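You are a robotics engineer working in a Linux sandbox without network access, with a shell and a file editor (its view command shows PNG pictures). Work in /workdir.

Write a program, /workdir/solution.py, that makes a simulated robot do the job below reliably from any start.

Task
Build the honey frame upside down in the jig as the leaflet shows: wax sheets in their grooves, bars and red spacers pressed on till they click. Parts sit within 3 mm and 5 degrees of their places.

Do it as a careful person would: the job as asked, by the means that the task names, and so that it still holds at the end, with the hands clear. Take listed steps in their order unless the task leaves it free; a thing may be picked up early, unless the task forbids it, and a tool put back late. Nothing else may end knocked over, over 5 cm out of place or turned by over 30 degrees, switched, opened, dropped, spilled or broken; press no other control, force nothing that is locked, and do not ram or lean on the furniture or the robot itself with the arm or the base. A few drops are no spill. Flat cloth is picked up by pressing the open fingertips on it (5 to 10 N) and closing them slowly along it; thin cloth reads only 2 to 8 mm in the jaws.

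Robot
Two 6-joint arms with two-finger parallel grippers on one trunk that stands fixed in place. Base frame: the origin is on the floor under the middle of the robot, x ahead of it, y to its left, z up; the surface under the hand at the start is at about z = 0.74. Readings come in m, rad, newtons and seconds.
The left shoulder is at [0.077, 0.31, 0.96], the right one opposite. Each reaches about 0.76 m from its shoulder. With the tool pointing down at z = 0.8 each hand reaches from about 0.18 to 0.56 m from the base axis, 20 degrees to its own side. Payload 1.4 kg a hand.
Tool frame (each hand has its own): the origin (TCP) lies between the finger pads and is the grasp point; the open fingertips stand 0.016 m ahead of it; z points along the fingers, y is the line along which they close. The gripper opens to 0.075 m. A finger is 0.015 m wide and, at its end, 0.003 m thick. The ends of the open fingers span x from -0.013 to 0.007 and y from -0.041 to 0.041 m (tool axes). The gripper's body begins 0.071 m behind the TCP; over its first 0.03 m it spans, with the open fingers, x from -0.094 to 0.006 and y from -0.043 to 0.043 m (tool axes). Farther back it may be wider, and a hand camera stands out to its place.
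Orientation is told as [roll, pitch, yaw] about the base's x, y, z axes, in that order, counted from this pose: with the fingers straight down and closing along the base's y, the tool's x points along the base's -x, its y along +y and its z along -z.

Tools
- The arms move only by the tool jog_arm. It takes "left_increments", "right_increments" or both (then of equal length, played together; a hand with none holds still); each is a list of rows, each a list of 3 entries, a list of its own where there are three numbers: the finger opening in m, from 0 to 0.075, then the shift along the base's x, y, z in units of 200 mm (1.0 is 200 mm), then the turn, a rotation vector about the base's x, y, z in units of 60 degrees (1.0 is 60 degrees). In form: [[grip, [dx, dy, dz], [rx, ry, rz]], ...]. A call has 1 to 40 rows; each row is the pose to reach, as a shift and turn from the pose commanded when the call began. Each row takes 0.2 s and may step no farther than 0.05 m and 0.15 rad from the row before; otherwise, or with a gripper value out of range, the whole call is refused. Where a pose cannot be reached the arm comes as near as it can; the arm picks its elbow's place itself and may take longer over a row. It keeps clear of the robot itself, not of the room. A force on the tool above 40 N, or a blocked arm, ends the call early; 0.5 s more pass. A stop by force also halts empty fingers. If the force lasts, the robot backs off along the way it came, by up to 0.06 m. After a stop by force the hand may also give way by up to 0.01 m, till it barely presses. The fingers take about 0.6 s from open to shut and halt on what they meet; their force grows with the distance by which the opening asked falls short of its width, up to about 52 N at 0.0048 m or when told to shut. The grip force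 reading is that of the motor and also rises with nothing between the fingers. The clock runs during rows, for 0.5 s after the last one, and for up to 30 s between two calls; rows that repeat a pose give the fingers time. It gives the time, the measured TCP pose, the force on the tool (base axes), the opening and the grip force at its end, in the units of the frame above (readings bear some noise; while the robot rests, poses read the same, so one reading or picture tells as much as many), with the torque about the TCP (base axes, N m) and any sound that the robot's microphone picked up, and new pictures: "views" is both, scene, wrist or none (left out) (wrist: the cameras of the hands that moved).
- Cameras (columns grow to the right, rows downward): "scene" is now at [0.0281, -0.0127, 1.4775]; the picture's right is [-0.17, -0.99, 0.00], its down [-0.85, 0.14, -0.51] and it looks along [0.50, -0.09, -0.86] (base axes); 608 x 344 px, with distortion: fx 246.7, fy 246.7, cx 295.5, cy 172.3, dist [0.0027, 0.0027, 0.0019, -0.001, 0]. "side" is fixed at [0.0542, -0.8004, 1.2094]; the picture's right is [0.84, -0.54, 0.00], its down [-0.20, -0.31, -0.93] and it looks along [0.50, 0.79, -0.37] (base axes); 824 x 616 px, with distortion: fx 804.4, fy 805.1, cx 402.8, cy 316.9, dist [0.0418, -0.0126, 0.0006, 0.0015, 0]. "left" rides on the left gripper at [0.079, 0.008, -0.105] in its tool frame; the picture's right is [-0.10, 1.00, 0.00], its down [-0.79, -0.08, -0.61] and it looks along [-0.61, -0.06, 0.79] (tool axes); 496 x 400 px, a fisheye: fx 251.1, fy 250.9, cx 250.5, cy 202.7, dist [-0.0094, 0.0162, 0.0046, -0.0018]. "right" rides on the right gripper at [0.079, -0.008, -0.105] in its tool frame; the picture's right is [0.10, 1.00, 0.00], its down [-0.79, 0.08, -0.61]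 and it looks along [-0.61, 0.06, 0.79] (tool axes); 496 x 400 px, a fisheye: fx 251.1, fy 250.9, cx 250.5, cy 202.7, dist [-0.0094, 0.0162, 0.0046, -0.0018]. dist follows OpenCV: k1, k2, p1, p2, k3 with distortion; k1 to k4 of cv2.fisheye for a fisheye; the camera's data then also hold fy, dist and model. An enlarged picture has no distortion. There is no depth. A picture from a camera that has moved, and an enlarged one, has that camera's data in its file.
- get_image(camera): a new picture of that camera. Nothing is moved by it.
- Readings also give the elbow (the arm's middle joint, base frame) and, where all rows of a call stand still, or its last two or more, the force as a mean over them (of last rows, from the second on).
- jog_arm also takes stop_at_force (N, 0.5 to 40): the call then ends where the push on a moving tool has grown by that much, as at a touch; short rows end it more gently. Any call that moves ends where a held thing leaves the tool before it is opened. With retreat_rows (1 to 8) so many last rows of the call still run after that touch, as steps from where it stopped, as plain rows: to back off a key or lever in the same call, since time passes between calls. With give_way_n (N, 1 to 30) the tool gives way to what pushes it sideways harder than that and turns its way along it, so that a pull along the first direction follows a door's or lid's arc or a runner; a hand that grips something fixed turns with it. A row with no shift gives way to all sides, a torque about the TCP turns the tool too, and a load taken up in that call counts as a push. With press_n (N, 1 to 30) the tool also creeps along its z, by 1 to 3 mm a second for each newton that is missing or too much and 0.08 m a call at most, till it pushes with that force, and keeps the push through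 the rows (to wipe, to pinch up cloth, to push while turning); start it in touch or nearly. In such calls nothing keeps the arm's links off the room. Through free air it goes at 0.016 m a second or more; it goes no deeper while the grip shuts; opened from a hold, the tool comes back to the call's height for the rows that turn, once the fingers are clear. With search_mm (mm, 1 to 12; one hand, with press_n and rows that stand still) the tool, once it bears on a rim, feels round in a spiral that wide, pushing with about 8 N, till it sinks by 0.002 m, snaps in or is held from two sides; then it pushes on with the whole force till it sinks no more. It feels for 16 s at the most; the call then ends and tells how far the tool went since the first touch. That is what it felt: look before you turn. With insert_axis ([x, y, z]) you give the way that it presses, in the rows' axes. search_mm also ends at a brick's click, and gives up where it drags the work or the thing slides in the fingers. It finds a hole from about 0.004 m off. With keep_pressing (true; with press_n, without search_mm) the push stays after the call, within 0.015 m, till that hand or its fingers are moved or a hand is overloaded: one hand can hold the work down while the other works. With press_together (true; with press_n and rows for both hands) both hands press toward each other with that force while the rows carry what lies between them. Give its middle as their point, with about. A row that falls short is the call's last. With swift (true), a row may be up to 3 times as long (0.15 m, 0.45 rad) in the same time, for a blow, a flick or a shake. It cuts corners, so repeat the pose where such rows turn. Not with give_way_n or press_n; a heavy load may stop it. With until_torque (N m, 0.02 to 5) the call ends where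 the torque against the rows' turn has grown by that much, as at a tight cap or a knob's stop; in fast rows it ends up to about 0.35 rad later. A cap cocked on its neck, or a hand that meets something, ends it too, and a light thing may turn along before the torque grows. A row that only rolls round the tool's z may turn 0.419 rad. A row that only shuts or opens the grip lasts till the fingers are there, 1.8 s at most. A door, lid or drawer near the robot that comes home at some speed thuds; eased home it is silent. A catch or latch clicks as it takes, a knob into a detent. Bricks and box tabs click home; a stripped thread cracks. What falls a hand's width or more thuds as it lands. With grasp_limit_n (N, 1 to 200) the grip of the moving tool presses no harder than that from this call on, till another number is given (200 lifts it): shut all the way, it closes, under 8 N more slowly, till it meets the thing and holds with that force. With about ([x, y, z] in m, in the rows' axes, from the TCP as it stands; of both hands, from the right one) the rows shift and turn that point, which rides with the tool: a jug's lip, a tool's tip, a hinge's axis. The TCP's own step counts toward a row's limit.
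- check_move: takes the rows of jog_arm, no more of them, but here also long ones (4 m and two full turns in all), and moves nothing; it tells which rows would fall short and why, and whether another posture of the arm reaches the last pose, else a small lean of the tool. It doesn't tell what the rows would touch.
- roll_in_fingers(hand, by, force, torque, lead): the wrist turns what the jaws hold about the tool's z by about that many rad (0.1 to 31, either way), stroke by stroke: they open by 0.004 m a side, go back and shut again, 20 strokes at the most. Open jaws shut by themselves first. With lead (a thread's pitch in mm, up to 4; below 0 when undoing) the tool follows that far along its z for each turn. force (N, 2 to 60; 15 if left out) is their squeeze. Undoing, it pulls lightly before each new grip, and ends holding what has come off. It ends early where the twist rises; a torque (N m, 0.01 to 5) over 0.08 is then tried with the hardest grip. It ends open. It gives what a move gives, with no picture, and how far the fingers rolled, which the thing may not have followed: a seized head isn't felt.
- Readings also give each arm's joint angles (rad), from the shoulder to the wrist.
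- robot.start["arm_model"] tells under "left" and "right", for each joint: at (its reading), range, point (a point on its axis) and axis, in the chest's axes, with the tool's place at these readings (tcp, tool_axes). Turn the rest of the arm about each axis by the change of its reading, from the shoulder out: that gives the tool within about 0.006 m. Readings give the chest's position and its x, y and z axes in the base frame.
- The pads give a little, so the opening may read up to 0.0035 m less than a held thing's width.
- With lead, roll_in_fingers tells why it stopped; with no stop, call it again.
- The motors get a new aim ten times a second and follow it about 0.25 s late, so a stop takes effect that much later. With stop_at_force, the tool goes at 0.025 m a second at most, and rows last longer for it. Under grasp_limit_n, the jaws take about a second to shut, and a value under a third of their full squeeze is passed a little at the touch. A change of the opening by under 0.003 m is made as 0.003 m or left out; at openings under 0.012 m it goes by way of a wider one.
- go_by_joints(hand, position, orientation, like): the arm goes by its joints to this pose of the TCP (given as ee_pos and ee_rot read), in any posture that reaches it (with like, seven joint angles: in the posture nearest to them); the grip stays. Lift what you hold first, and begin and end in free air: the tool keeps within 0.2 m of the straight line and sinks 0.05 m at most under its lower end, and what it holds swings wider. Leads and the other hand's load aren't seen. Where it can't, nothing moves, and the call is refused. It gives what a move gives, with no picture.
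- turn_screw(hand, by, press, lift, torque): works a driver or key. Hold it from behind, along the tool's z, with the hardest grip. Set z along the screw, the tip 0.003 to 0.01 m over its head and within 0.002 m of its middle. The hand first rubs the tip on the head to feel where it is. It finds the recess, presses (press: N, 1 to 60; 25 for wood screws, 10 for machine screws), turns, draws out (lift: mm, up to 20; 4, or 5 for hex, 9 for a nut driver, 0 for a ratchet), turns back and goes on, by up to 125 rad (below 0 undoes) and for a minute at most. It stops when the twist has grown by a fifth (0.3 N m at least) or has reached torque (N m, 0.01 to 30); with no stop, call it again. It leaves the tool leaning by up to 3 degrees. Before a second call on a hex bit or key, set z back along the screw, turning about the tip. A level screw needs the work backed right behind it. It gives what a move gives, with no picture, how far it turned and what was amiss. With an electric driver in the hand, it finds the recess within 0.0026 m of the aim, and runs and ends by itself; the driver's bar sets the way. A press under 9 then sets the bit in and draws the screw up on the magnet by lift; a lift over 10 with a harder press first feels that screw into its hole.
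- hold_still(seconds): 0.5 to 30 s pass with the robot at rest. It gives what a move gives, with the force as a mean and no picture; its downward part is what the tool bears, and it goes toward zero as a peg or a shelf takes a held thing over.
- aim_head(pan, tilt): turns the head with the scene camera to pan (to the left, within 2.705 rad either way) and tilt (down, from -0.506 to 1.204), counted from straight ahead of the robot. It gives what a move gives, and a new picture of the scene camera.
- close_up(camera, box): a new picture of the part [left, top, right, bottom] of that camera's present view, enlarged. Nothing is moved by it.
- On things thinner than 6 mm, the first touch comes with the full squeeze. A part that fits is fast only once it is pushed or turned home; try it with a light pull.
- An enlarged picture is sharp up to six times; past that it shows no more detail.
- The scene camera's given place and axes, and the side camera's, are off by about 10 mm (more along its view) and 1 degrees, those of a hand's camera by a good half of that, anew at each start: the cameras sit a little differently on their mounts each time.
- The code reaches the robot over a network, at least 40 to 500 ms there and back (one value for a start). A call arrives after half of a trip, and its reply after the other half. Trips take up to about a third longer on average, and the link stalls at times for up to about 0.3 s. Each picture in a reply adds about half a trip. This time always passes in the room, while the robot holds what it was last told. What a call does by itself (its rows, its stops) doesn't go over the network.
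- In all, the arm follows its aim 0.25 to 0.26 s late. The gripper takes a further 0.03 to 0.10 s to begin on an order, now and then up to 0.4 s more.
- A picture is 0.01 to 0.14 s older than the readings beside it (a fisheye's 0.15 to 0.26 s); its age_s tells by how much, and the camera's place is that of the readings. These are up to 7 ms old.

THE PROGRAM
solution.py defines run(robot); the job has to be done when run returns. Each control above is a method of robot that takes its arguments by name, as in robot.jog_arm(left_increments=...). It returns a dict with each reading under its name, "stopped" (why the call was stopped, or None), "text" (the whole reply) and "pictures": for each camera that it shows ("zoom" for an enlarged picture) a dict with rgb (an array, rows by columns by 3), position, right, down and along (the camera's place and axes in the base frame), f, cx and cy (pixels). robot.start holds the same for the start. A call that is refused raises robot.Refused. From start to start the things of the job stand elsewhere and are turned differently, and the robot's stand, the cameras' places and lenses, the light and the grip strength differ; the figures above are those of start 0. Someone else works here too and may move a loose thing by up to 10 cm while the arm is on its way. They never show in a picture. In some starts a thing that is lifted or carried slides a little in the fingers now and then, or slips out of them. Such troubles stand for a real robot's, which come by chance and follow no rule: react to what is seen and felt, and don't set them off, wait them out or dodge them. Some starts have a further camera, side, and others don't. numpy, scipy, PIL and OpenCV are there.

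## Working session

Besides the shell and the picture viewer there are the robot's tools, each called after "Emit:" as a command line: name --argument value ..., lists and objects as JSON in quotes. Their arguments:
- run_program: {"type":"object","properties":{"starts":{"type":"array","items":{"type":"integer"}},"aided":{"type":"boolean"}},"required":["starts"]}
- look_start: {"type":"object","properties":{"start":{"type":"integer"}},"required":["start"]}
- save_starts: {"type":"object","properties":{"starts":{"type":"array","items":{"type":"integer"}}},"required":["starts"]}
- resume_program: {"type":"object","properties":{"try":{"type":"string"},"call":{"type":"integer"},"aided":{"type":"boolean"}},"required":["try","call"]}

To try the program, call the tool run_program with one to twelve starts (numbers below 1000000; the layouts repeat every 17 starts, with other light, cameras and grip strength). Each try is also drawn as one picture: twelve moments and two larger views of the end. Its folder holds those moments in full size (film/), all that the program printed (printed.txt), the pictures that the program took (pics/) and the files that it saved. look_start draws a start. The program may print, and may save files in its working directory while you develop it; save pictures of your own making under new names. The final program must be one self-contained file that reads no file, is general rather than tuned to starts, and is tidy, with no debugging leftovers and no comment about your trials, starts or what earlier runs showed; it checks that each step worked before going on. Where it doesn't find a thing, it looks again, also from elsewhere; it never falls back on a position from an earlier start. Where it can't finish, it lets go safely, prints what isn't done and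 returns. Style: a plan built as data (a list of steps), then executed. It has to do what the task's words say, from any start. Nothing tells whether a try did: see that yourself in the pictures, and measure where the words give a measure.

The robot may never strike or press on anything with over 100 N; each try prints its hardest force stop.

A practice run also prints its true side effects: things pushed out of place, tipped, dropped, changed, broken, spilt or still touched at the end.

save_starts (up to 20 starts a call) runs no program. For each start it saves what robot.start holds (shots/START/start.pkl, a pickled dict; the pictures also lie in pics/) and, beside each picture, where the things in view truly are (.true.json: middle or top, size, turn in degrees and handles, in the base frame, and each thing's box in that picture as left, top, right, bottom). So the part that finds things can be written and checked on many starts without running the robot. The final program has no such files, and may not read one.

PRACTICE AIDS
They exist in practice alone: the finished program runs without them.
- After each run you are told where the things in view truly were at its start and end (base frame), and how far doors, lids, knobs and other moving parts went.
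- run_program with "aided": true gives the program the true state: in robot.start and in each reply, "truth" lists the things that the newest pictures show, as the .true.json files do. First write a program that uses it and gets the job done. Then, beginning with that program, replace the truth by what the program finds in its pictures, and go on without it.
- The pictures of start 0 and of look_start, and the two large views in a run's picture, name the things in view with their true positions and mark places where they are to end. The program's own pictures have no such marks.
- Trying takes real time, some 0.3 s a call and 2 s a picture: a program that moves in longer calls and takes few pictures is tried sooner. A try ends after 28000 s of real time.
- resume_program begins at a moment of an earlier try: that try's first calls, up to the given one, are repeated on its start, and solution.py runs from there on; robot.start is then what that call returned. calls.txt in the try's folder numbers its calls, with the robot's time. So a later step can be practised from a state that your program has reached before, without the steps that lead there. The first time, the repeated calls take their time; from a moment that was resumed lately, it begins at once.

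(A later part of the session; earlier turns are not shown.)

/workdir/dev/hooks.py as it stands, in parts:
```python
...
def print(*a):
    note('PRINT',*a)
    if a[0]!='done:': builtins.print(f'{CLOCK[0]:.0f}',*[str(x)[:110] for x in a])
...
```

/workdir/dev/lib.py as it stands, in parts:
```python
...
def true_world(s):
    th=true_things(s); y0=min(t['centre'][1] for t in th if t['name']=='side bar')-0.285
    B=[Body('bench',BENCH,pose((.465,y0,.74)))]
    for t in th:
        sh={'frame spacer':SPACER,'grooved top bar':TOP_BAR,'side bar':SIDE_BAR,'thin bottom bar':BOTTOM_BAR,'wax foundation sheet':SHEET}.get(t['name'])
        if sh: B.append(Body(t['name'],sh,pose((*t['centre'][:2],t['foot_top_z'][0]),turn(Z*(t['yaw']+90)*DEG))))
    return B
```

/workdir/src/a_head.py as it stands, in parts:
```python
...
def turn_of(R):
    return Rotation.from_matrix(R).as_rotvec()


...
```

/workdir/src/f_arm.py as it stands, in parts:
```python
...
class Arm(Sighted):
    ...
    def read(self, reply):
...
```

```bash
cd /workdir && cat src/h_cell.py src/i_hold.py
```

```text
# ---------------------------------------------------------------- the workplace as the robot knows it

TRUNK = Body("trunk", [box((-200, 60), (-190, 190), (0, 900), "unknown")], pose(Z * TABLE_Z))
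WALL = [box((-400, 600), (625, 700), (0, 900), "unknown")]
FOUND = 0.2    # the least agreement with a picture at which a thing counts as seen
UNSEEN = Body("unseen", [box((220, 900), (-700, 700), (0, 160), "unknown")], pose(Z * TABLE_Z))


def aimed(spot, azimuths, tilts, rolls, distance):
    """Tool poses that point at spot from that distance, leaning from straight down (all angles in degrees)."""
    turns = Rotation.from_euler("ZYZ", [(a, -t, r - a) for a in azimuths for t in tilts for r in rolls], degrees=True)
    poses = np.tile(pose(spot), (len(turns), 1, 1))
    poses[:, :3, :3] = turns.as_matrix() @ DOWN
    return poses @ pose(-Z * distance)


class Cell:
    """Knows where things are, looks at them, and moves the arms between them."""

    def __init__(self, robot):
        self.robot = robot
        self.head = Head(robot)
        self.arms = [Arm(robot, "left", 1), Arm(robot, "right", -1)]
        self.bench, self.table, self.backdrop, self.parts = None, None, [UNSEEN], []
        self.rng = np.random.default_rng(0)

    def other(self, arm):
        return self.arms[arm is self.arms[0]]

    def bodies(self):
        hands = [body for arm in self.arms for body in (*arm.fingers.values(), arm.palm, *arm.links)]
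        return [self.bench] * (self.bench is not None) + self.parts + hands

    def room(self, arm, without=(), alone=False):
        """All that the arm has to keep clear of; if alone, the other arm is taken to give way."""
        parts = [part for part in self.parts if part is not arm.held and part not in without]
        return Room([TRUNK] + [self.bench] * (self.bench is not None) + self.backdrop + parts,
                    None if alone else self.other(arm).bulk() + (0, 0, 0, 0.02))

    # ------------------------------------------------------------ moving

    def passable(self, arm, room, a, b, ends):
        """Whether the way from posture a to b keeps clear; near the route's ends it may be as tight as they are."""
        length, done = np.abs(b - a) @ vec(0.55, 0.55, 0.45, 0.3, 0.25, 0.22) + 1e-9, 0.0
        while done < length:
            q = a + (b - a) * done / length
            p = arm.tool(q)[:3, 3]
            need = min([0.022] + [least - 3 * MM + 0.12 * np.linalg.norm(p - end) for end, least in ends])
            free = arm.clearance(room, q, laden=True, enough=0.08)
            if free < need:
                return False
            done += max(2 * (free - need), 0.015)
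        return True

    def route(self, arm, goal):
        """Postures by way of which the arm gets to the goal clear of everything."""
        room = self.room(arm)
        nodes = [arm.q, goal]
        ends = [(arm.tool(q)[:3, 3], arm.clearance(room, q, laden=True)) for q in nodes]
        for q in nodes[:2]:
            T = arm.tool(q)
            nodes += [arm.joints(shifted(T, shift)) for far in (0.04, 0.08, 0.14, 0.2)
                      for shift in (Z * far, -T[:3, 2] * far, (Z - X) * far * 0.7)]
        for part in self.rng.random(50):
            q = nodes[0] + (goal - nodes[0]) * part + self.rng.normal(size=6) * 0.25
            nodes.append(q - self.rng.random() * vec(0, 0.7, 0.3, 0, 0, 0))
        nodes = np.array(nodes[:2] + [q for q in nodes[2:] if slack(q) > 0.03
                                      and arm.clearance(room, q, laden=True) > min(0.022, *(e[1] for e in ends))])
        costs, proven = cdist(nodes, nodes, w=(3, 3, 2, 1, 1, 0.5)) + 0.15, set()
        for _ in range(250):
            before = dijkstra(costs, indices=1, return_predecessors=True)[1]
            way = [0]
            while before[way[-1]] >= 0:
                way.append(before[way[-1]])
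            if way[-1] != 1:
                break
            for i, j in zip(way, way[1:]):
                if (i, j) not in proven and not self.passable(arm, room, nodes[i], nodes[j], ends):
                    costs[i, j] = costs[j, i] = 0
                    break
                proven.add((i, j))
            else:
                return nodes[way[1:]]
        return None

    def go(self, arm, T):
        """Takes the tool to pose T; the other arm makes way if need be."""
        goal, other = arm.joints(T), self.other(arm)
        if slack(goal) < 0:
            raise Trouble(f"the {arm.name} arm cannot reach there")
        hindered = arm.clearance(self.room(arm), goal, laden=True) < arm.clearance(self.room(arm, alone=True), goal, laden=True)
        way = None if hindered else self.route(arm, goal)
        if way is None and not self.parked(other):
            self.park(other)
            return self.go(arm, T)
        way = self.route(arm, goal) if way is None else way
        if way is None:
            raise Trouble(f"no clear way for the {arm.name} arm")
        arm.travel(way, 0.7 if arm.held else 1.0)

    @staticmethod
    def rest(arm):
        return joints_for(arm.side, pose((0.24, 0.42 * arm.side, 1.0), turn(Z * 0.6 * arm.side) @ DOWN))

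    def parked(self, arm):
        return np.abs(arm.q - self.rest(arm)).max() < 0.1

    def park(self, arm):
        if not self.parked(arm):
            way = self.route(arm, self.rest(arm))
            if way is None:
                raise Trouble(f"no clear way back for the {arm.name} arm")
            arm.travel(way)

    # ------------------------------------------------------------ looking

    def look(self, shots, doubts):
        """Fits the cameras and the doubted parts to the shots (camera, view); gives the parts that were found."""
        shots = [(camera, view) for camera, view in shots if view]
        for camera, view in shots:
            view.T = camera.eye()
        views, bodies, before = [view for _, view in shots], self.bodies(), [part.T for part in doubts]
        marks = [self.bench] + [part for part in self.parts if part.seated and part not in doubts]
        cameras = {camera: camera.freedom([view for taker, view in shots if taker is camera])
                   for camera in dict.fromkeys([camera for camera, _ in shots] + [arm for arm in self.arms if arm.held])}
        parts = {part: Freedom([part], part.middle(), basis) for part, basis in doubts.items()}
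        adrift = []
        for camera, freedom in cameras.items():
            own = [view for taker, view in shots if taker is camera]
            if sum(len(group.uv) for group in edge_groups(own, marks, bodies, 7.0)) > 25:
                fit(own, marks, bodies, [freedom])
            else:
                adrift.append(freedom)
        for part, freedom in parts.items():
            fit(views, [part], bodies, [freedom] + adrift)
        groups = fit(views, marks + list(parts), bodies, [*cameras.values(), *parts.values()], wide=False)
        found = [part for part in doubts if agreement(groups, part) > FOUND]
        if len(found) < len(doubts):
            for part, T in zip(doubts, before):
                part.T = T
            for arm in self.arms:
                arm.arrange()
            return self.look(shots, {part: doubts[part] for part in found}) if found else []
        for camera, freedom in cameras.items():
            camera.learn(freedom)
        return found

    def watch(self, part, cameras, basis):
        """Looks at a part and fits its pose, with more doubt if need be; tells whether it is there."""
        shots = [(camera, camera.close_up(part.middle(), max(0.07, 1.3 * part.radius))) for camera in cameras]
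        return any(self.look(shots, {part: basis * wider}) for wider in (1, 3))

    def sees(self, eye, points, ignoring=()):
        """The share of the points that nothing hides from eye."""
        offsets = np.atleast_2d(points) - eye
        far = cast(eye, unit(offsets), [body for body in self.bodies() if body not in ignoring])[0]
        return np.mean(far > np.linalg.norm(offsets, axis=1) - 6 * MM)

    def vantage(self, arm, points, distance, facing=None):
        """A tool pose from which the arm's camera sees the points well, or None; it looks along facing if it can."""
        poses = np.vstack([aimed(np.mean(points, 0), range(-120, 121, 20), (25, 45, 60, 75), range(-120, 121, 30), far)
                           for far in (distance, distance + 0.06)])
        qs = arm.joints(poses)
        sights = unit(np.mean(points, 0) - (poses @ arm.lens)[:, :3, 3])
        costs = 0.05 * np.linalg.norm(qs - arm.q, axis=1) + np.arange(len(qs)) // (len(qs) // 2) * 0.15
        costs += self.rng.random(len(qs)) * 0.1 + (0 if facing is None else 1 - np.abs(sights @ facing))
        room, own, best = self.room(arm), [*arm.carried(), *arm.links], (np.inf, None)
        for k in sorted(np.flatnonzero(slack(qs) > 0.08), key=lambda k: costs[k])[:400]:
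            if costs[k] >= best[0]:
                break
            if arm.clearance(room, qs[k]) > 0.03:
                hidden = 1 - self.sees((poses[k] @ arm.lens)[:3, 3], points, own)
                best = min(best, (costs[k] + 1.5 * hidden, poses[k]), key=lambda option: option[0])
        return best[1]

    # ------------------------------------------------------------ getting to know the place

    def find_lens(self, arm):
        """Works out how the hand's camera sits from how it sees the fingers."""
        shots, groups = [], []
        for opening in (WIDE_OPEN, 0.02):
            arm.set_opening(opening)
            hand = [Body(body.name, body.pieces, body.T) for body in arm.carried()]
            shots.append((arm.enlarged((110, 120, 390, 400)), hand))
        freedom = Freedom([view for view, _ in shots], arm.eye()[:3, 3], turned(arm.T, doubt((6, 4, 7), 0.5)))
        for reach, widths in ((70, (4, 3)), (10, (2.5, 1.5)), (7, (1.2, 0.9, 0.8))):
            groups = [group for view, hand in shots for group in edge_groups([view], hand[:2], hand)]
            for group in groups:
                group.measure(reach)
            if reach > 10:
                search(groups, [freedom], reach)
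            settle(groups, [freedom], widths)
        arm.lens = inverse(arm.T) @ freedom.motion @ arm.eye()
        return groups

    def table_view(self):
        """The head's picture of the whole work area."""
        self.head.whole.T = self.head.eye()
        uv = self.head.whole.project([(x, y, TABLE_Z) for x, y in ((0.26, -0.5), (0.26, 0.5), (0.85, -0.5), (0.85, 0.5))])[0]
        return self.head.enlarged(np.clip(np.r_[uv.min(0) - 8, uv.max(0) + 8], 0, np.tile(self.head.whole.size, 2)))

    def find_bench(self, view):
        """Finds the jig; the racks stand beside it with their parts."""
        for x, y, yaw in Overhead(view, TABLE_Z + 0.015, self.bodies()).patches("jig", 0.07, 0.464, np.arange(-45, 45, 3) * DEG, 3):
            bench = Body("bench", BENCH, pose((x, y, TABLE_Z), turn(Z * yaw)), compact=False)
            parts = [Part(kind, bench.T @ T) for kind, T in RACKED]
            view.T = self.head.eye()
            stand = Freedom([bench, *parts], bench.T[:3, 3], doubt((8, 8, 0), (0, 0, 2)))
            camera = self.head.freedom([view])
            groups = fit([view], [bench, *parts], [bench, *parts] + self.bodies(), [stand, camera])
            if agreement(groups, bench) > FOUND:
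                self.head.learn(camera)
                self.bench, self.parts = bench, parts
                return groups
        raise Trouble("the jig is not to be seen")

    def find(self, kind, view):
        """The loose part of that kind that best explains something new in the head's view, or None."""
        bodies, (low, high) = self.bodies(), Part(kind, np.eye(4)).bounds
        width, length, height = high - low
        overhead, best = Overhead(view, TABLE_Z + 0.6 * height, bodies), (0.3, None)
        yaws = np.arange(-90, 90, 2 if length > 0.1 else 10) * DEG
        for x, y, yaw in overhead.patches(kind.pieces[0].material, width + 0.2 * height, length, yaws, 3):
            if best[0] > 0.6 or x > 0.78 or abs(y - self.bench.T[1, 3]) > 0.6:
                continue
            near = self.head.close_up(vec(x, y, TABLE_Z), 0.3 * length + 0.03)
            for rise in (0, 0.01)[:1 + (kind is BOTTOM)]:
                spot = vec(x, y, TABLE_Z)
                part = Part(kind, pose(spot + (view.T[:3, 3] - spot) * rise / (view.T[2, 3] - TABLE_Z), turn(Z * yaw)))
                groups = fit([near], [part], bodies + [part], [Freedom([part], part.middle(), kind.loose(5))])
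                best = max(best, (agreement(groups, part), part), key=lambda option: option[0])
        return best[1]

    def survey(self):
        for arm in self.arms:
            self.go(arm, pose((0.29, 0.39 * arm.side, 0.98), turn(Z * 0.3 * arm.side) @ turn(Y * 0.15) @ DOWN))
            self.find_lens(arm)
            self.park(arm)
        self.head.aim(0.0, 0.92)
        view = self.table_view()
        self.find_bench(view)
        for kind in (TOP, BOTTOM, RED, RED):
            part = self.find(kind, view)
            self.parts += [part] * (part is not None)
        self.table = Overhead(view, TABLE_Z, self.bodies())
        self.backdrop = self.table.backdrop() + [Body("wall", WALL, self.bench.T)]
        for arm in self.arms:
            for y, facing in ((0.05, None), (0.2, unit(vec(1, arm.side, -1)))):
                spot = apply(self.bench.T, (0.04, y * arm.side, 0.02))
                self.go(arm, self.vantage(arm, [spot], 0.2, facing))
                bars = {part: part.kind.loose(2) for part in self.parts if part.kind in (TOP, BOTTOM)}
                self.look([(arm, arm.close_up(spot, 0.2))], bars)
            self.park(arm)


# ---------------------------------------------------------------- choosing how to hold a part

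@dataclass(eq=False)
class Berth:
    """A pose in which a part lies or is to lie, and how high it has to be lifted to be free there."""
    T: np.ndarray
    entry: float
    final: bool = False


@dataclass(eq=False)
class Hold:
    arm: Arm
    tool: np.ndarray     # the tool's pose in the part's frame
    width: float
    cost: float


PAD = 0.01    # how far ahead of the tool's origin a part is gripped


class Holds:
    """Many ways to hold a part that lies at T, as tool poses in its frame, with a width and a price for each.

    The pads may meet it askew; once lifted it lies flat against them, and the tool has the settled pose.
    """

    def __init__(self, part, T, skewed=True):
        up, options = T[2, :3], []
        skews = [(0, 0)] + skewed * {RED: [(twist, 0) for twist in both_ways(10, 20)], SIDE: [], WAX: []}.get(
            part.kind, [(0, skew) for skew in both_ways(7, 13, 18, 22, 26)])
        angles = np.array([(*skew, lean) for skew in skews for lean in range(-95, 96, 5)]) * DEG
        for (point, axis, width), sign in itertools.product(part.kind.holds, BOTH):
            if abs(axis @ up) > 0.5:
                continue
            close = sign * axis
            down = unit(close * (close @ up) - up)
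            tools, settled = np.tile(pose(vec(*point) * MM), (2, len(angles), 1, 1))
            for poses, turns in ((tools, angles), (settled, angles * Z)):
                poses[:, :3, :3] = np.c_[np.cross(close, down), close, down] @ Rotation.from_euler("ZXY", turns).as_matrix()
            tips = np.array([(x, y * (width / 2 + 2), 16 - PAD / MM, 1000) for x in (-4.1, 7) for y in BOTH]) * MM
            rise = np.maximum(TABLE_Z + 1.5 * MM - ((T @ tools)[:, 2] @ tips.T).min(1), 0)[:, None] * up
            tools[:, :3, 3] += rise
            settled[:, :3, 3] += rise
            options.append((tools @ pose(-Z * PAD), settled @ pose(-Z * PAD), np.full(len(angles), width * MM),
                            1.5 * np.abs(angles[:, :2]).sum(1) + 0.1 * angles[:, 2] ** 2))
        self.tools, self.settled, self.widths, self.prices = map(np.concatenate, zip(*options))
        self.pads = (self.tools @ (0, 0, PAD, 1))[:, :3]

    def reach(self, arm, source, berth):
        """For each hold, the price of reaching it at the source and at the berth."""
        return (tightness(arm, source.T @ self.tools, source.entry),
                np.min([tightness(arm, berth.T @ twin @ self.settled, berth.entry) for twin in TWINS], axis=0))


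def tightness(arm, T, rise):
    """The price of tool poses for being near the joints' ends, there and that much higher."""
    least = np.minimum(slack(arm.joints(T)), slack(arm.joints(shifted(T, Z * (rise + 0.008)))))
    return np.where(least < 0.03, np.inf, 12 * np.maximum(0.2 - least, 0) ** 2 + 4 * np.maximum(0.08 - least, 0))


def crowding(arm, room, T, opening):
    """The price of a tool pose for being near things."""
    free = arm.clearance(room, arm.joints(T), opening, enough=0.02, grace=8 * MM)
    return np.inf if free < 4 * MM else 60 * max(0.009 - free, 0)


def leverage(arm, T, point):
    """The price of the lever that an upright force at point has on the soft wrist joints."""
    return 1.5 * np.linalg.norm(jacobian(arm.side, arm.joints(T), point)[2, 3:])


def letting_go(arm, room, part, tool, width, berth):
    """The price of the best way to bring a part so held into a berth, and the pose in which it is then let go."""
    best = np.inf, None
    for twin in TWINS:
        end = berth.T @ twin
        price = tightness(arm, end @ tool, berth.entry)
        price += leverage(arm, end @ tool, end[:3, 3]) * bool(berth.final and part.kind.presses)
        for short in np.arange(0, 0.071 if part.kind is WAX else 0.001, 0.01):
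            if price + 8 * short < best[0]:
                cost = price + 8 * short + crowding(arm, room, shifted(end @ tool, Z * short), width + 0.012)
                best = min(best, (cost, shifted(end, Z * short)), key=lambda option: option[0])
    return best


def cheapest(cell, part, T, holds, prices, bounds, sequel, limit=np.inf):
    """The hold on a part at T that costs least with what follows.

    bounds(arm) gives the cost of reaching each hold, and one that its sequel cannot beat.
    """
    itself, best = Room([Body("part", part.pieces)]), None
    for arm in cell.arms:
        room, (first, least) = cell.room(arm, without=[part], alone=True), bounds(arm)
        for k in np.argsort(prices + first + least)[:800]:
            tool, width = holds.tools[k], holds.widths[k]
            if prices[k] + first[k] + least[k] >= limit:
                break
            if itself.clearance(np.c_[apply(tool, HAND_BALLS[:, :3]), HAND_BALLS[:, 3]], floor=-np.inf) < 0.012:
                continue
            cost = prices[k] + first[k] + crowding(arm, room, T @ tool, width + 0.022)
            cost += sequel(arm, room, holds.settled[k], width) if cost + least[k] < limit else np.inf
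            if cost < limit:
                best, limit = Hold(arm, tool, width, cost), cost
    return best


def hold_to_carry(cell, part, source, berth, limit=np.inf):
    """The best hold by which one arm takes the part from one berth to the other, or None."""
    holds = Holds(part, source.T)
    lopsided = 2 * np.linalg.norm(np.cross(holds.pads - part.centre, source.T[2, :3]), axis=1)
    return cheapest(cell, part, source.T, holds, holds.prices + lopsided, lambda arm: holds.reach(arm, source, berth),
                    lambda arm, room, tool, width: letting_go(arm, room, part, tool, width, berth)[0], limit)


def hold_to_press(cell, part, point):
    """The best hold by which to push a point of the part down, or None."""
    holds = Holds(part, part.T, skewed=False)
    aside = 12 * np.linalg.norm((holds.pads - point)[:, :2], axis=1)
    return cheapest(cell, part, part.T, holds, holds.prices + aside,
                    lambda arm: (tightness(arm, part.T @ holds.tools, 0.02), np.zeros(len(aside))),
                    lambda arm, room, tool, width: leverage(arm, part.T @ tool, apply(part.T, point)))


def stops_for(cell, part):
    """Berths on the free table in front of the jig."""
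    room, stops = Room([cell.bench] + [other for other in cell.parts if other is not part]), []
    yaws = range(0, 180, 30) if part.kind is RED else (0,)
    for x, y, yaw in itertools.product((-90, -130), range(-300, 301, 60), yaws):
        T = cell.bench.T @ place(x, y, 0) @ pose(R=turn(Z * yaw * DEG))
        if room.clearance(part.balls(T), floor=-np.inf) > 0.035 and cell.table.bare(apply(T, part.rim)):
            stops.append(Berth(T, 0.004))
    return stops


def least_cost(cell, part, source, berth):
    """A cost that no hold from source to berth can beat."""
    holds = Holds(part, source.T)
    return min((holds.prices + sum(holds.reach(arm, source, berth))).min() for arm in cell.arms)


def next_leg(cell, part, source, seat):
    """Where to take the part next on its way to its seat, and by which hold; it is set down between if that helps."""
    hold = hold_to_carry(cell, part, source, seat)
    best, limit = (seat, hold), hold.cost - 1.2 if hold else 6.0
    if limit > 0 and part.kind in (TOP, BOTTOM, RED):
        stops = [(least_cost(cell, part, source, stop) + least_cost(cell, part, stop, seat), stop)
                 for stop in stops_for(cell, part)]
        for least, stop in sorted(stops, key=lambda option: option[0]):
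            if least >= limit:
                break
            onward = hold_to_carry(cell, part, stop, seat, limit)
            first = onward and hold_to_carry(cell, part, source, stop, limit - onward.cost)
            if first:
                best, limit = (stop, first), first.cost + onward.cost - 0.15
    if best[1] is None:
        raise Trouble(f"no hand can bring the {part.name} to its place")
    return best
```

```bash
cd /workdir && cat src/j_work.py src/k_plan.py dev/lib.py dev/hooks.py dev/rec.py dev/study2.py tools/show.py
```

```text
# ---------------------------------------------------------------- handling parts

class Hands(Cell):
    """Takes parts up, sets them down and presses them home."""

    def expect(self, part, cameras, basis):
        if not self.watch(part, cameras, basis):
            raise Trouble(f"the {part.name} is not seen where it should be")

    def expect_held(self, arm, cameras, wide=1.0):
        if not arm.holding():
            raise Trouble(f"the {arm.held.name} has left the fingers")
        self.expect(arm.held, cameras, turned(arm.T, doubt((2, 0.8, 2), (1, 2, 1)) * wide))

    def observers(self, arm, points, facing):
        """Brings the other hand's camera to bear on the points; gives all the cameras that are of use."""
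        other = self.other(arm)
        T = self.vantage(other, points, 0.13, facing)
        way = None if T is None else self.route(other, other.joints(T))
        if way is None:
            return [arm, self.head]
        other.travel(way)
        return [other, arm, self.head]

    def way_out(self, arm, part, T):
        """The best straight shift that takes the open hand from pose T clear of the part."""
        itself, room, best = Room([part]), self.room(arm, without=[part], alone=True), (-np.inf, None)
        for way in (Z, unit(Z - T[:3, 2]), -T[:3, 2], unit(Z - 0.4 * T[:3, 2]), unit(Z + 0.3 * T[:3, 2])):
            far = 0.025
            while far < 0.12 and itself.clearance(hand_balls(shifted(T, way * far), 0.0)) < 0.012:
                far += 0.005
            qs = arm.joints(np.array([shifted(T, way * d) for d in np.linspace(0.005, far, 6)]))
            free = np.array([arm.clearance(room, q, arm.opening, enough=0.015, grace=8 * MM) for q in qs])
            merit = free.min() + free.mean() - 0.1 * far + 0.3 * min(slack(qs).min() - 0.05, 0)
            best = max(best, (merit, way * far), key=lambda option: option[0])
        return best[1]

    def grasp(self, part, hold):
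        arm = hold.arm
        arm.opening = hold.width + 0.022
        back = self.way_out(arm, part, part.T @ hold.tool)
        self.go(arm, shifted(part.T @ hold.tool, back))
        for mm in (3, 1, 1):
            self.expect(part, [arm, self.head], doubt(1, 0.5) if part.seated else part.kind.loose(mm))
            hover = shifted(part.T @ hold.tool, back)
            miss = arm.miss(hover)
            if miss > 0.025:
                raise Trouble(f"the {part.name} has been moved")
            if miss > 3 * MM:
                arm.steady(hover, 3 * MM, 2)
            if miss < 8 * MM:
                break
        arm.slide(part.T @ hold.tool, 0.03)
        arm.steady(part.T @ hold.tool, 1.5 * MM)
        if arm.miss(part.T @ hold.tool) > 4 * MM:
            raise Trouble(f"the hand does not get to the {part.name}")
        arm.set_opening(0.0, grasp_limit_n=40)
        if not max(hold.width - 0.004, 0.6 * MM) < arm.width < hold.width + 0.005:
            raise Trouble(f"the {part.name} is not between the fingers")
        arm.held, arm.grip = part, inverse(arm.T) @ part.T

    def let_go(self, arm):
        """Opens the hand and draws it away from what is nearest."""
        part = arm.held or min(self.parts, key=lambda near: Room([near]).distances(arm.T[None, :3, 3]).min())
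        arm.held = None
        arm.set_opening(min(max(arm.width + 0.014, arm.opening), WIDE_OPEN))
        arm.slide(shifted(arm.T, self.way_out(arm, part, arm.T)), 0.03)

    def bring(self, arm, T, speed=0.008, point=(0, 0, 0), **options):
        """Slides the held part to pose T."""
        arm.slide(T @ inverse(arm.grip), speed, point=apply(T, point), **options)

    def lift(self, arm, entry):
        """Lifts the held part free, upon which it lies flat against the pads."""
        self.bring(arm, shifted(arm.held.T, Z * (entry + 0.014)), 0.02)
        normal = arm.grip[:3, np.abs(arm.grip[1, :3]).argmax()]
        arm.grip = screw(np.r_[0, 0, 0, np.cross(normal * np.sign(normal[1]), Y)], Z * PAD) @ arm.grip
        arm.arrange()
        self.expect_held(arm, [arm, self.head], 1.5)

    def line_up(self, arm, target, cameras, tolerance):
        """Brings the held part to the target pose by sight."""
        for wide in (1.0, 0.3, 0.3, 0.3):
            self.expect_held(arm, cameras, wide)
            miss = arm.miss(target @ inverse(arm.grip))
            if miss < tolerance:
                break
            arm.steady(target @ inverse(arm.grip), tolerance)
            if miss < 3 * tolerance and wide < 1:
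                break

    def sink(self, arm, end, entry):
        """Feels the held part down towards the pose end, pushing a little where it sticks; gives the height left."""
        height, newtons = arm.held.T[2, 3] - end[2, 3], 0.0
        while height > 1.0 * MM and newtons < 3:
            step = min(0.025 if 0.022 < height < entry - 0.022 else 0.007, height)
            self.bring(arm, shifted(end, Z * (height - step)), 0.008 + step / 2, tremor=0.7, force=-newtons * Z, linger=4)
            height, before = arm.held.T[2, 3] - end[2, 3], height
            if before - height < 0.3 * step:
                newtons += 1.2 if height > 2.5 * MM else 3
        return height

    def put(self, arm, berth):
        """Brings the held part into a berth and keeps hold of it; gives the cameras that look on."""
        part = arm.held
        end = letting_go(arm, self.room(arm, alone=True), part, inverse(arm.grip), arm.width, berth)[1]
        if end is None:
            raise Trouble(f"the {part.name} cannot be put down as it is held")
        entry = berth.entry - (end - berth.T)[2, 3]
        hover = leaning = shifted(end, Z * (entry + 0.005))
        notched, tight = part.kind is SIDE and berth.final, berth.final or part.kind in (SIDE, WAX)
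        if notched:
            wall = self.bench.T[:3, 1] * (1 if apply(inverse(self.bench.T), end[:3, 3])[1] < -0.05 else -1)
            leaning = screw(np.r_[0, 0, 0, np.cross(Z, wall) * 4 * DEG], hover[:3, 3] + wall * 4.5 * MM) @ hover
            hover = shifted(leaning, -wall * 3 * MM)
        self.go(arm, shifted(hover, Z * 0.012) @ inverse(arm.grip))
        points = apply(shifted(end, Z * entry), part.feet)
        cameras = self.observers(arm, points, (end @ inverse(arm.grip))[:3, 1]) if tight else [arm, self.head]
        for _ in range(4):
            self.line_up(arm, hover, cameras, (part.kind.play if tight else 4) * MM)
            if notched:
                self.bring(arm, shifted(hover, -Z * 0.007), tremor=0.5)
                self.bring(arm, shifted(leaning, -Z * 0.009), tremor=0.7, force=0.7 * wall - Z, linger=6)
            if self.sink(arm, end, entry) < 4 * MM:
                return cameras
            self.bring(arm, hover, 0.02)
        raise Trouble(f"the {part.name} does not go in")

    def press(self, arm, clicks):
        """Pushes the held part down, harder and harder, till that many joints have clicked in all."""
        T, point = arm.held.T, apply(inverse(arm.grip), Z * PAD) * (1, 1, 0)
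        with contextlib.suppress(Blocked):
            for newtons in (7, 13, 17, 21, 25, 29):
                if self.clicks() >= clicks:
                    break
                self.bring(arm, T, point=point, force=-Z * newtons, tremor=0.4, linger=3)
        self.bring(arm, T, point=point, linger=4)

    def clicks(self):
        return sum(arm.clicks for arm in self.arms)


# ---------------------------------------------------------------- the job

@dataclass(frozen=True)
class Step:
    title: str
    kind: Kind
    seat: tuple    # of the middle of the part's underside, in mm from that of the jig


PLAN = [
    Step("lay the top bar in the jig, groove up", TOP, (0, 0, 20)),
    Step("press on the right side bar", SIDE, (0, -173.75, 20)),
    Step("press on the middle side bar", SIDE, (0, 0, 20)),
    Step("press on the left side bar", SIDE, (0, 173.75, 20)),
    Step("slide the left wax sheet into its grooves", WAX, (0, 86.9, 32)),
    Step("slide the right wax sheet into its grooves", WAX, (0, -86.9, 32)),
    Step("press on the bottom bar", BOTTOM, (0, 0, 150)),
    Step("press on the left spacer", RED, (0, 189.3, 20)),
    Step("press on the right spacer", RED, (0, -189.3, 20)),
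]
SETBACKS = 8    # how often things may go wrong before the robot gives up


class Builder(Hands):
    """Carries out the steps of a plan, checks each, and takes stock when something goes wrong."""

    def __init__(self, robot):
        super().__init__(robot)
        self.done = {}

    def seat(self, step):
        return Berth(self.bench.T @ place(*step.seat), step.kind.entry * MM, final=True)

    def choose(self, kind, seat):
        """The part to use: one in the hand or at the seat already, else the handiest."""
        free = [part for part in self.parts if part.kind is kind and not part.seated]
        if not free:
            raise Trouble(f"no {kind.name} is to be seen")
        in_hand = [arm.held for arm in self.arms]
        return min(free, key=lambda part: (part not in in_hand, part.off(seat.T)[0] > 0.01,
                                           np.linalg.norm(part.middle() - seat.T[:3, 3] + X * 0.2)))

    def deliver(self, part, seat):
        """Takes the part to its seat, by way of the table if need be; gives the arm and the cameras that look on."""
        for arm in self.arms:
            if arm.held is part:
                return arm, self.put(arm, seat)
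        for _ in range(3):
            source = Berth(part.T, 0.025 if part.kind in (SIDE, WAX) else 0.01)
            berth, hold = next_leg(self, part, source, seat)
            self.grasp(part, hold)
            self.lift(hold.arm, source.entry)
            cameras = self.put(hold.arm, berth)
            if berth is seat:
                return hold.arm, cameras
            self.let_go(hold.arm)
            part.T = part.nearest_twin(berth.T)
            self.expect(part, cameras, part.kind.loose(3))
        raise Trouble(f"the {part.name} cannot be brought to its place")

    def press_again(self, part, clicks):
        """Takes hold of a part at its seat anew and presses it till that many joints have clicked."""
        for point in part.kind.presses * 2:
            hold = self.clicks() < clicks and hold_to_press(self, part, vec(*point) * MM)
            if hold:
                self.grasp(part, hold)
                self.press(hold.arm, clicks)
                self.let_go(hold.arm)
        if self.clicks() < clicks:
            raise Trouble(f"the {part.name} does not click")

    def carry_out(self, step):
        seat, cameras = self.seat(step), [self.head]
        part = self.choose(step.kind, seat)
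        clicks = sum(bool(made.kind.presses) for made in [*self.done, step])
        if any(arm.held for arm in self.arms) or part.off(seat.T)[0] > 3 * MM:
            arm, cameras = self.deliver(part, seat)
            if step.kind.presses:
                self.press(arm, clicks)
            self.let_go(arm)
        part.T = part.nearest_twin(seat.T)
        if step.kind.presses:
            self.press_again(part, clicks)
        self.expect(part, cameras, doubt(1.5, 1))
        distance, angle = part.off(seat.T)
        if distance > 3 * MM or angle > 4 * DEG:
            raise Trouble(f"the {part.name} is {distance / MM:.1f} mm and {angle / DEG:.1f} degrees from its place")
        if step.kind not in (WAX, RED):
            part.T = part.nearest_twin(seat.T)
        part.seated, self.done[step] = True, part

    def take_stock(self):
        """Gets the empty hands out of the way and makes sure where all the parts are."""
        for arm in self.arms:
            if arm.held and not arm.holding():
                self.parts.remove(arm.held)
                arm.held = None
            if not arm.held and not self.parked(arm):
                if arm.clearance(self.room(arm, alone=True), arm.q) < 0.01:
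                    self.let_go(arm)
                self.park(arm)
        if any(arm.held for arm in self.arms):
            return
        for part in [part for part in self.parts if not part.seated]:
            if not self.watch(part, [self.head], part.kind.loose(2)):
                self.parts.remove(part)
        view = self.table_view()
        for kind in (TOP, BOTTOM, RED, RED):
            if sum(part.kind is kind for part in self.parts) < sum(step.kind is kind for step in PLAN):
                part = self.find(kind, view)
                self.parts += [part] * (part is not None)

    def execute(self, plan):
        self.survey()
        for setback in range(SETBACKS):
            try:
                if setback:
                    self.take_stock()
                for step in plan:
                    if step not in self.done:
                        self.carry_out(step)
                        print("done:", step.title)
                break
            except Trouble as trouble:
                print("setback:", trouble)
        for arm in self.arms:
            self.park(arm)
        for step in plan:
            if step not in self.done:
                print("NOT DONE:", step.title)


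def run(robot):
    Builder(robot).execute(PLAN)
import sys,pickle,time,glob,json
for _f in sorted(glob.glob('/workdir/src/[a-y]_*.py')): exec(compile(open(_f).read(),_f,'exec'))
np.set_printoptions(precision=2,suppress=True,linewidth=170)
def draw(v,groups,scale=2,gain=1.2):
    im=cv2.resize(np.clip(v.rgb*gain,0,255).astype(np.uint8),None,fx=scale,fy=scale,interpolation=cv2.INTER_CUBIC)
    for g in groups:
        if g.view is not v: continue
        uv=v.project(apply(g.body.T,g.local))[0]; m=g.matches(1.2).max(1)/g.worth if hasattr(g,'quality') else np.zeros(len(uv))
        for u,k in zip(uv,m):
            cv2.circle(im,tuple(np.rint(((u+0.5)*scale-0.5)*16).astype(int)),18,(0,60,255) if k>0.4 else (255,0,60),-1,cv2.LINE_AA,4)
    return im
def tile(ims,n,out):
    h=max(i.shape[0] for i in ims); w=max(i.shape[1] for i in ims); W=np.zeros((h*((len(ims)+n-1)//n),w*n,3),np.uint8)
    for k,i in enumerate(ims): W[(k//n)*h:(k//n)*h+i.shape[0],(k%n)*w:(k%n)*w+i.shape[1]]=i
    cv2.imwrite(out,W[...,::-1])
def read_pose(r,h): return pose(r[h+'_ee_pos'],Rotation.from_euler('xyz',r[h+'_ee_rot']).as_matrix()@DOWN)
def true_things(s):
    seen={}
    for f in glob.glob(f'/workdir/shots/{s%17}/pics/*.true.json'):
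        for th in json.load(open(f))['things']: seen[(th['name'],tuple(th['centre']))]=th
    return [seen[k] for k in sorted(seen)]
def true_world(s):
    th=true_things(s); y0=min(t['centre'][1] for t in th if t['name']=='side bar')-0.285
    B=[Body('bench',BENCH,pose((.465,y0,.74)))]
    for t in th:
        sh={'frame spacer':SPACER,'grooved top bar':TOP_BAR,'side bar':SIDE_BAR,'thin bottom bar':BOTTOM_BAR,'wax foundation sheet':SHEET}.get(t['name'])
        if sh: B.append(Body(t['name'],sh,pose((*t['centre'][:2],t['foot_top_z'][0]),turn(Z*(t['yaw']+90)*DEG))))
    return B
# development-only instrumentation, exec'd after lib.py inside a try
import os,builtins,traceback
LOG=open('log.txt','w',buffering=1); COUNT=[0]; CLOCK=[0]; LAST=[None]; TRUTH=[None]; SAVE=[True]; GROUPS=[[]]
def note(*a): builtins.print(f'{CLOCK[0]:6.1f}',*a,file=LOG)
def print(*a):
    note('PRINT',*a)
    if a[0]!='done:': builtins.print(f'{CLOCK[0]:.0f}',*[str(x)[:110] for x in a])
SC=np.array([1e3]*3+[180/np.pi]*3)
def A(v,p=1): return np.array2string(np.asarray(v),precision=p,suppress_small=True,max_line_width=200).replace('  ',' ').replace('  ',' ').replace('[ ','[')
def snap(groups,views=None):
    views=views or list(dict.fromkeys(g.view for g in groups))
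    if views:
        COUNT[0]+=1; ims=[draw(v,groups,1,1.15) for v in views]
        W=np.zeros((max(i.shape[0] for i in ims),sum(i.shape[1] for i in ims),3),np.uint8); x=0
        for i in ims: W[:i.shape[0],x:x+i.shape[1]]=i; x+=i.shape[1]
        cv2.imwrite(f'v{COUNT[0]:03d}.jpg',W[...,::-1],[1,85])
    return f'v{COUNT[0]:03d}'
def wrap(cls,name,after=None,before=None):
    glob_=isinstance(cls,dict); f=cls[name] if glob_ else getattr(cls,name)
    def g(*a,**k):
        b=before(*a,**k) if before else None
        r=f(*a,**k)
        if after: after(r,b,*a,**k)
        return r
    if glob_: cls[name]=g
    else: setattr(cls,name,g)
def inb(cell,T): return A(gap(np.eye(4),inverse(cell.bench.T)@T)*SC)
def share(groups):
    n=sum(g.matches(1.2).max(1).sum() for g in groups); w=sum(g.worth.sum() for g in groups); return f'{n/max(w,1):.2f}/{w:.0f}'
def fit_a(g,b,views,targets,*a,**k): GROUPS[0]=g; GROUPS[1:]=[{t:agreement(g,t) for t in targets if isinstance(t,Part)},{v:share([x for x in g if x.view is v and not isinstance(x.body,Part)]) for v in views},{t:share([x for x in g if x.body is t]) for t in targets}]
wrap(globals(),'fit',fit_a)
def look_b(c,shots,doubts,**k): return ([cam.eye() for cam,v in shots],{p:p.T.copy() for p in doubts},time.process_time())
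def look_a(found,b,c,shots,doubts,**k):
    t=time.process_time()-b[2]; groups=GROUPS[0]
    n=snap(groups,[v for cam,v in shots if v])
    s=' '.join(f"{cam.name[0]}:{GROUPS[2].get(v)} d{np.linalg.norm(gap(e,cam.eye())[:3])*1e3:.1f}" for (cam,v),e in zip(shots,b[0]) if v)
    note(n,s,*[f"| {p.name} {'' if p in found else 'NOT '}{GROUPS[1].get(p,0):.2f} {GROUPS[3].get(p)} {inb(c,p.T)} mv{np.linalg.norm(gap(T,p.T)[:3])*1e3:.1f}" for p,T in b[1].items()],f't{t:.1f}')
    if SAVE[0]:
        pickle.dump(dict(views=[(cam.name,{k_:(cv2.imencode('.png',v_)[1] if k_=='rgb' else v_) for k_,v_ in v.__dict__.items() if k_!='smooth'}) for cam,v in shots if v],
          parts=[(p.kind.name,p.T,p.seated,p in doubts) for p in c.parts],bench=c.bench.T,found=len(found)==len(doubts),truth=TRUTH[0],
          held=[c.parts.index(a.held) if a.held else None for a in c.arms],
          hands=[[b.T for b in (*a.fingers.values(),a.palm,*a.links)] for a in c.arms]),open(f'{n}.pkl','wb'))
wrap(Cell,'look',look_a,look_b)
wrap(Cell,'find_lens',lambda g,b,c,arm: note(snap(g),'lens',arm.name,share(g),A(gap(b,arm.lens)*SC)),lambda c,arm:arm.lens.copy())
wrap(Cell,'find_bench',lambda g,b,c,v: note(snap(g),'bench',f'{agreement(g,c.bench):.2f}',A(gap(np.eye(4),c.bench.T)*SC)))
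wrap(Cell,'find',lambda p,b,c,kind,*a,**k: note('find',kind.name,p and inb(c,p.T),p and truth(c,p)))
def route_a(w,b,c,arm,goal,**k):
    t=time.process_time()-b
    if w is None or len(w)>2 or t>1.5: note('route',arm.name,None if w is None else len(w),f't{t:.1f}')
wrap(Cell,'route',route_a,lambda *a,**k:time.process_time())
def read_a(r,b,arm,reply):
    CLOCK[0]=reply['clock']; LAST[0]=reply
    for line in reply['text'].split('\n'):
        if not line.startswith(('left_','right_','clock','chest','head pan','left joints','right joints','truth','picture','stops so far')) and line.strip(): note('   >>',line[:260])
wrap(Arm,'read',read_a)
def g6(a,b): return A(gap(a,b)*SC)
def st(arm): return f"w{arm.width*1e3:.1f} F{A(arm.force)}"
wrap(Arm,'steady',lambda r,b,a,T,*k,**kw: note('  steady',a.name[0],g6(T,a.T),f'miss{a.miss(T)*1e3:.1f}',st(a),f'{CLOCK[0]-b:.0f}s'),lambda *a,**k:CLOCK[0])
wrap(Arm,'slide',lambda r,b,a,T,*k,**kw: a.held or note('  slide',a.name[0],g6(T,a.T),f'miss{a.miss(T)*1e3:.1f}',st(a)))
wrap(Arm,'travel',lambda r,b,a,qs,*k,**kw: note('  travel',a.name[0],len(qs),A(qs[-1],2),A((a.q-qs[-1])*1e3,0),st(a)))
wrap(Arm,'set_opening',lambda r,b,a,o,**kw: note('  jaws',a.name[0],f'{o*1e3:.0f}',st(a),LAST[0][a.name+'_grip_force']))
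KINDS={'frame spacer':RED,'grooved top bar':TOP,'side bar':SIDE,'thin bottom bar':BOTTOM,'wax foundation sheet':WAX}
def truth(cell,part):
    """true pose of the thing nearest to part, in the bench frame (aided runs)"""
    th=[t for t in (TRUTH[0] or []) if KINDS.get(t['name']) is part.kind]
    if not th: return ''
    y0=round((cell.bench.T[1,3]+0.03)/0.05)*0.05-0.03; c=apply(inverse(cell.bench.T),part.middle())
    t=min(th,key=lambda t:np.linalg.norm(np.array(t['centre'])-(0.465,y0,.74)-c))
    return f"TRUE {A((np.array(t['centre'])-(0.465,y0,.74))*1e3)} yaw {t['yaw']} tilt {t['tilt']} est {A(c*1e3)}"
class Tap:
    def __init__(s,r): s._r=r; s.start=r.start; s.Refused=r.Refused; s.n=0
    def __getattr__(s,n):
        f=getattr(s._r,n)
        def g(**k):
            r=f(**k); s.n+=1
            if r.get('truth'): TRUTH[0]=r['truth']['things'] if isinstance(r['truth'],dict) else r['truth']
            return r
        return g
def desc(h,p):
    if not h: return 'NONE'
    T=p.T@h.tool; return f"{h.arm.name[0]}{h.cost:.2f}@{(apply(h.tool,Z*.01)*1e3).round().astype(int).tolist()} w{h.width*1e3:.0f} t{np.degrees(np.arccos(-T[2,2])):.0f} k{np.degrees(np.arcsin(abs(T[2,1]))):.0f}".replace(', ',',')
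def lag(a):
    g=gap(chain(a.side,a.q)[0],chain(a.side,a.aim)[0]); return f'{np.linalg.norm(g[:3]):.3f} {np.linalg.norm(g[3:]):.2f}'
wrap(Hands,'bring',lambda r,b,c,arm,T,*a,**k: note('    part',inb(c,arm.held.T),A(k['force']) if 'force' in k else '',st(arm),*(['lag',lag(arm)] if np.linalg.norm(k.get('force',0))>5 else [])))
for _n in ('grasp','lift','put','press','let_go'):
    wrap(Hands,_n,(lambda n:lambda r,b,c,*a,**k: note('==',n,'done',f'clicks {c.clicks()}' if n=='press' else '',truth(c,b) if b else ''))(_n),lambda c,x,*a,**k: x if isinstance(x,Part) else x.held)
wrap(globals(),'next_leg',lambda r,b,c,p,src,seat: note('#####',p.name,'SEAT' if r[0] is seat else 'via',inb(c,r[0].T),desc(r[1],p),f't{time.process_time()-b:.1f}'),lambda *a:time.process_time())
wrap(globals(),'hold_to_press',lambda h,b,c,p,pt: note('### press',p.name,A(pt*1e3),desc(h,p)))
_run=run
def run(robot):
    try: _run(Tap(robot))
    except BaseException: note(traceback.format_exc()); raise
    finally: note('END cpu',round(time.process_time()))
exec(open('/workdir/dev/lib.py').read())
KN={k.name:k for k in (TOP,SIDE,WAX,BOTTOM,RED)}
_LINKS=[[box((-r, r), (-r, r), (-r, 260 + r), "mask")] for r in (60, 48)]
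def load(f):
    d=pickle.load(open(f,'rb')); views=[]
    for name,vd in d['views']:
        v=View.__new__(View); v.__dict__.update(vd)
        if v.rgb.ndim<3: v.rgb=cv2.imdecode(v.rgb,1)
        v.smooth=cv2.GaussianBlur(v.rgb.astype(np.float32),(0,0),0.8); v.name=name; views.append(v)
    parts=[]
    for n,T,seated,doubted in d['parts']:
        p=Part(KN[n],T); p.seated=seated; p.doubted=doubted; parts.append(p)
    bench=Body('bench',BENCH,d['bench'],False)
    hands=[Body('h',ps,T) for h in d['hands'] for ps,T in zip([FINGERS[-1],FINGERS[1],PALM+LENS]+_LINKS,h)]
    return d,views,parts,bench,hands
exec(open('/workdir/dev/lib.py').read())
class Fake:
    def __init__(s,k): s.start=pickle.load(open(f'/workdir/shots/{k}/start.pkl','rb'))
class Bare:
    def bare(s,p): return True
KIND={'frame spacer':RED,'grooved top bar':TOP,'side bar':SIDE,'thin bottom bar':BOTTOM,'wax foundation sheet':WAX}
def fake_cell(s):
    c=Builder(Fake(s)); W=true_world(s); c.bench=Body('bench',BENCH,W[0].T,False); c.parts=[Part(KIND[b.name],b.T) for b in W[1:]]; c.backdrop=[Body('wall',WALL,c.bench.T)]; c.table=Bare()
    return c
def desc(h,p):
    if not h: return 'NONE'
    T=p.T@h.tool; return f"{h.arm.name[0]}{h.cost:.1f}@{(apply(h.tool,Z*.01)*1e3).round().astype(int).tolist()[1:]}w{h.width*1e3:.0f}t{np.degrees(np.arccos(-T[2,2])):.0f}k{np.degrees(np.arcsin(abs(T[2,1]))):.0f}".replace(', ',',').replace('k0','')
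if __name__=='__main__':
  for s in map(int,sys.argv[1:]):
    c=fake_cell(s); out=[]; t=time.time()
    for step in PLAN:
        seat=c.seat(step); p=c.choose(step.kind,seat); o=''
        try:
          for _ in range(3):
            B,h=next_leg(c,p,Berth(p.T,.025 if p.kind in(SIDE,WAX) else .01),seat); o+=desc(h,p); p.T=B.T
            if B is seat: break
            g=gap(np.eye(4),inverse(c.bench.T)@B.T); o+=f'>({g[0]*1e3:.0f},{g[1]*1e3:.0f},{np.degrees(g[5]):.0f})'
        except Trouble: o+='NONE'
        out.append(o); p.T=seat.T; p.seated=True
    print(s,round(c.bench.T[1,3],2),' | '.join(out[:2]+out[4:] if s>4 else out),f'{time.time()-t:.0f}s',flush=True)
# usage: show.py run ncols scale ids...
import sys,cv2,numpy as np,glob
d=glob.glob('/workdir/runs/'+sys.argv[1]+'*')[0] if '_' not in sys.argv[1] else '/workdir/runs/'+sys.argv[1]
import os
if os.path.exists("/tmp/o.png"): os.remove("/tmp/o.png")
ims=[cv2.imread(f'{d}/v{int(k):03d}.jpg') for k in sys.argv[4:]]; s=float(sys.argv[3]); n=int(sys.argv[2])
ims=[cv2.resize(i,None,fx=s,fy=s,interpolation=cv2.INTER_AREA) for i in ims]
for i,k in zip(ims,sys.argv[4:]): cv2.putText(i,k,(3,14),0,.5,(0,255,255),1)
rows=[]
for r in range(0,len(ims),n):
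    h=max(i.shape[0] for i in ims[r:r+n]); rows.append(np.hstack([np.pad(i,((0,h-i.shape[0]),(0,0),(0,0))) for i in ims[r:r+n]]))
w=max(r.shape[1] for r in rows); cv2.imwrite('/tmp/o.png',np.vstack([np.pad(r,((0,0),(0,w-r.shape[1]),(0,0))) for r in rows]))
```

View /workdir/start0/pics/000_scene.png

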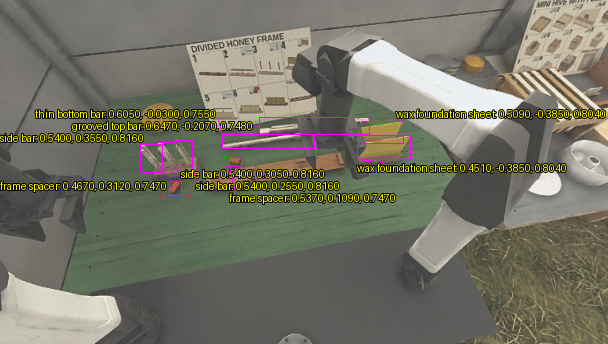

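View /workdir/start0/pics/000_side.png

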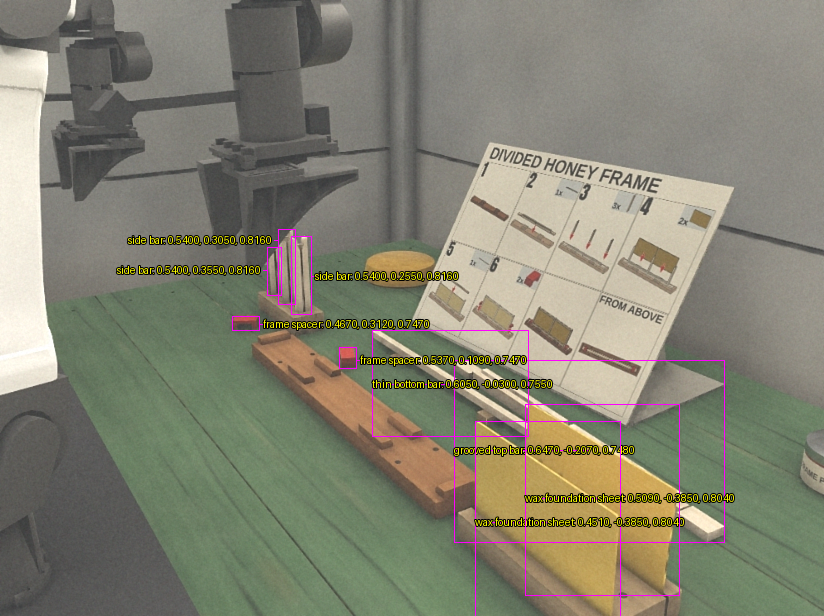

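```bash
cd /workdir; echo; nproc; cat > /tmp/lay.py <<'E'
exec(open('/workdir/dev/lib.py').read())
for s in range(17):
    W=true_world(s); B=W[0].T
    print(s,round(B[1,3],2),*[f"{b.name[:5]}({b.T[0,3]:.3f},{b.T[1,3]:.3f},{np.degrees(turn_of(b.T[:3,:3])[2]):.0f})" for b in W[1:] if b.name in('frame spacer','grooved top bar')])
E
python3 /tmp/lay.py; ls runs | tail -30
```

```text
2
0 -0.03 frame(0.467,0.312,-32) frame(0.537,0.109,66) groov(0.647,-0.207,177)
1 -0.08 frame(0.296,0.083,20) frame(0.620,0.275,-175) groov(0.556,-0.136,4)
2 0.02 frame(0.301,0.296,-29) frame(0.388,0.475,-125) groov(0.555,0.039,4)
3 -0.03 frame(0.524,0.411,15) frame(0.708,0.239,145) groov(0.557,-0.016,1)
4 -0.03 frame(0.262,0.220,75) frame(0.333,0.132,49) groov(0.528,-0.006,0)
5 0.07 frame(0.397,0.252,-40) frame(0.449,0.403,8) groov(0.548,0.095,2)
6 -0.03 frame(0.395,0.005,85) frame(0.577,0.169,-113) groov(0.682,0.025,-179)
7 0.02 frame(0.471,0.344,-38) frame(0.503,0.484,14) groov(0.672,0.002,-178)
8 0.02 frame(0.405,0.312,146) frame(0.693,0.333,-66) groov(0.376,-0.073,-2)
9 -0.03 frame(0.590,0.174,-28) frame(0.709,0.253,81) groov(0.325,0.024,-173)
10 -0.08 frame(0.581,0.114,172) frame(0.637,0.159,-66) groov(0.343,-0.098,-176)
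11 -0.13 frame(0.372,0.227,2) frame(0.619,0.088,-23) groov(0.564,-0.143,-1)
12 -0.03 frame(0.393,-0.042,124) frame(0.605,0.353,120) groov(0.554,-0.047,-2)
13 -0.03 frame(0.361,0.201,155) frame(0.470,0.308,119) groov(0.548,-0.041,2)
14 -0.08 frame(0.392,0.319,-70) frame(0.413,0.204,-126) groov(0.332,-0.112,156)
15 0.07 frame(0.322,0.105,-28) frame(0.655,0.323,54) groov(0.542,0.034,3)
16 -0.03 frame(0.341,0.076,-159) frame(0.608,0.282,55) groov(0.561,-0.062,1)
012_start0
012_start2
013_start2
014_start2
015_start2
015_start5
016_start2
016_start5
017_start2
018_start3
019_start2
020_start2
021_start0
021_start1
021_start10
021_start11
021_start3
021_start5
021_start6
021_start9
022_start0
022_start1
022_start10
022_start11
022_start12
022_start4
023_start1
023_start10
023_start11
023_start12
```

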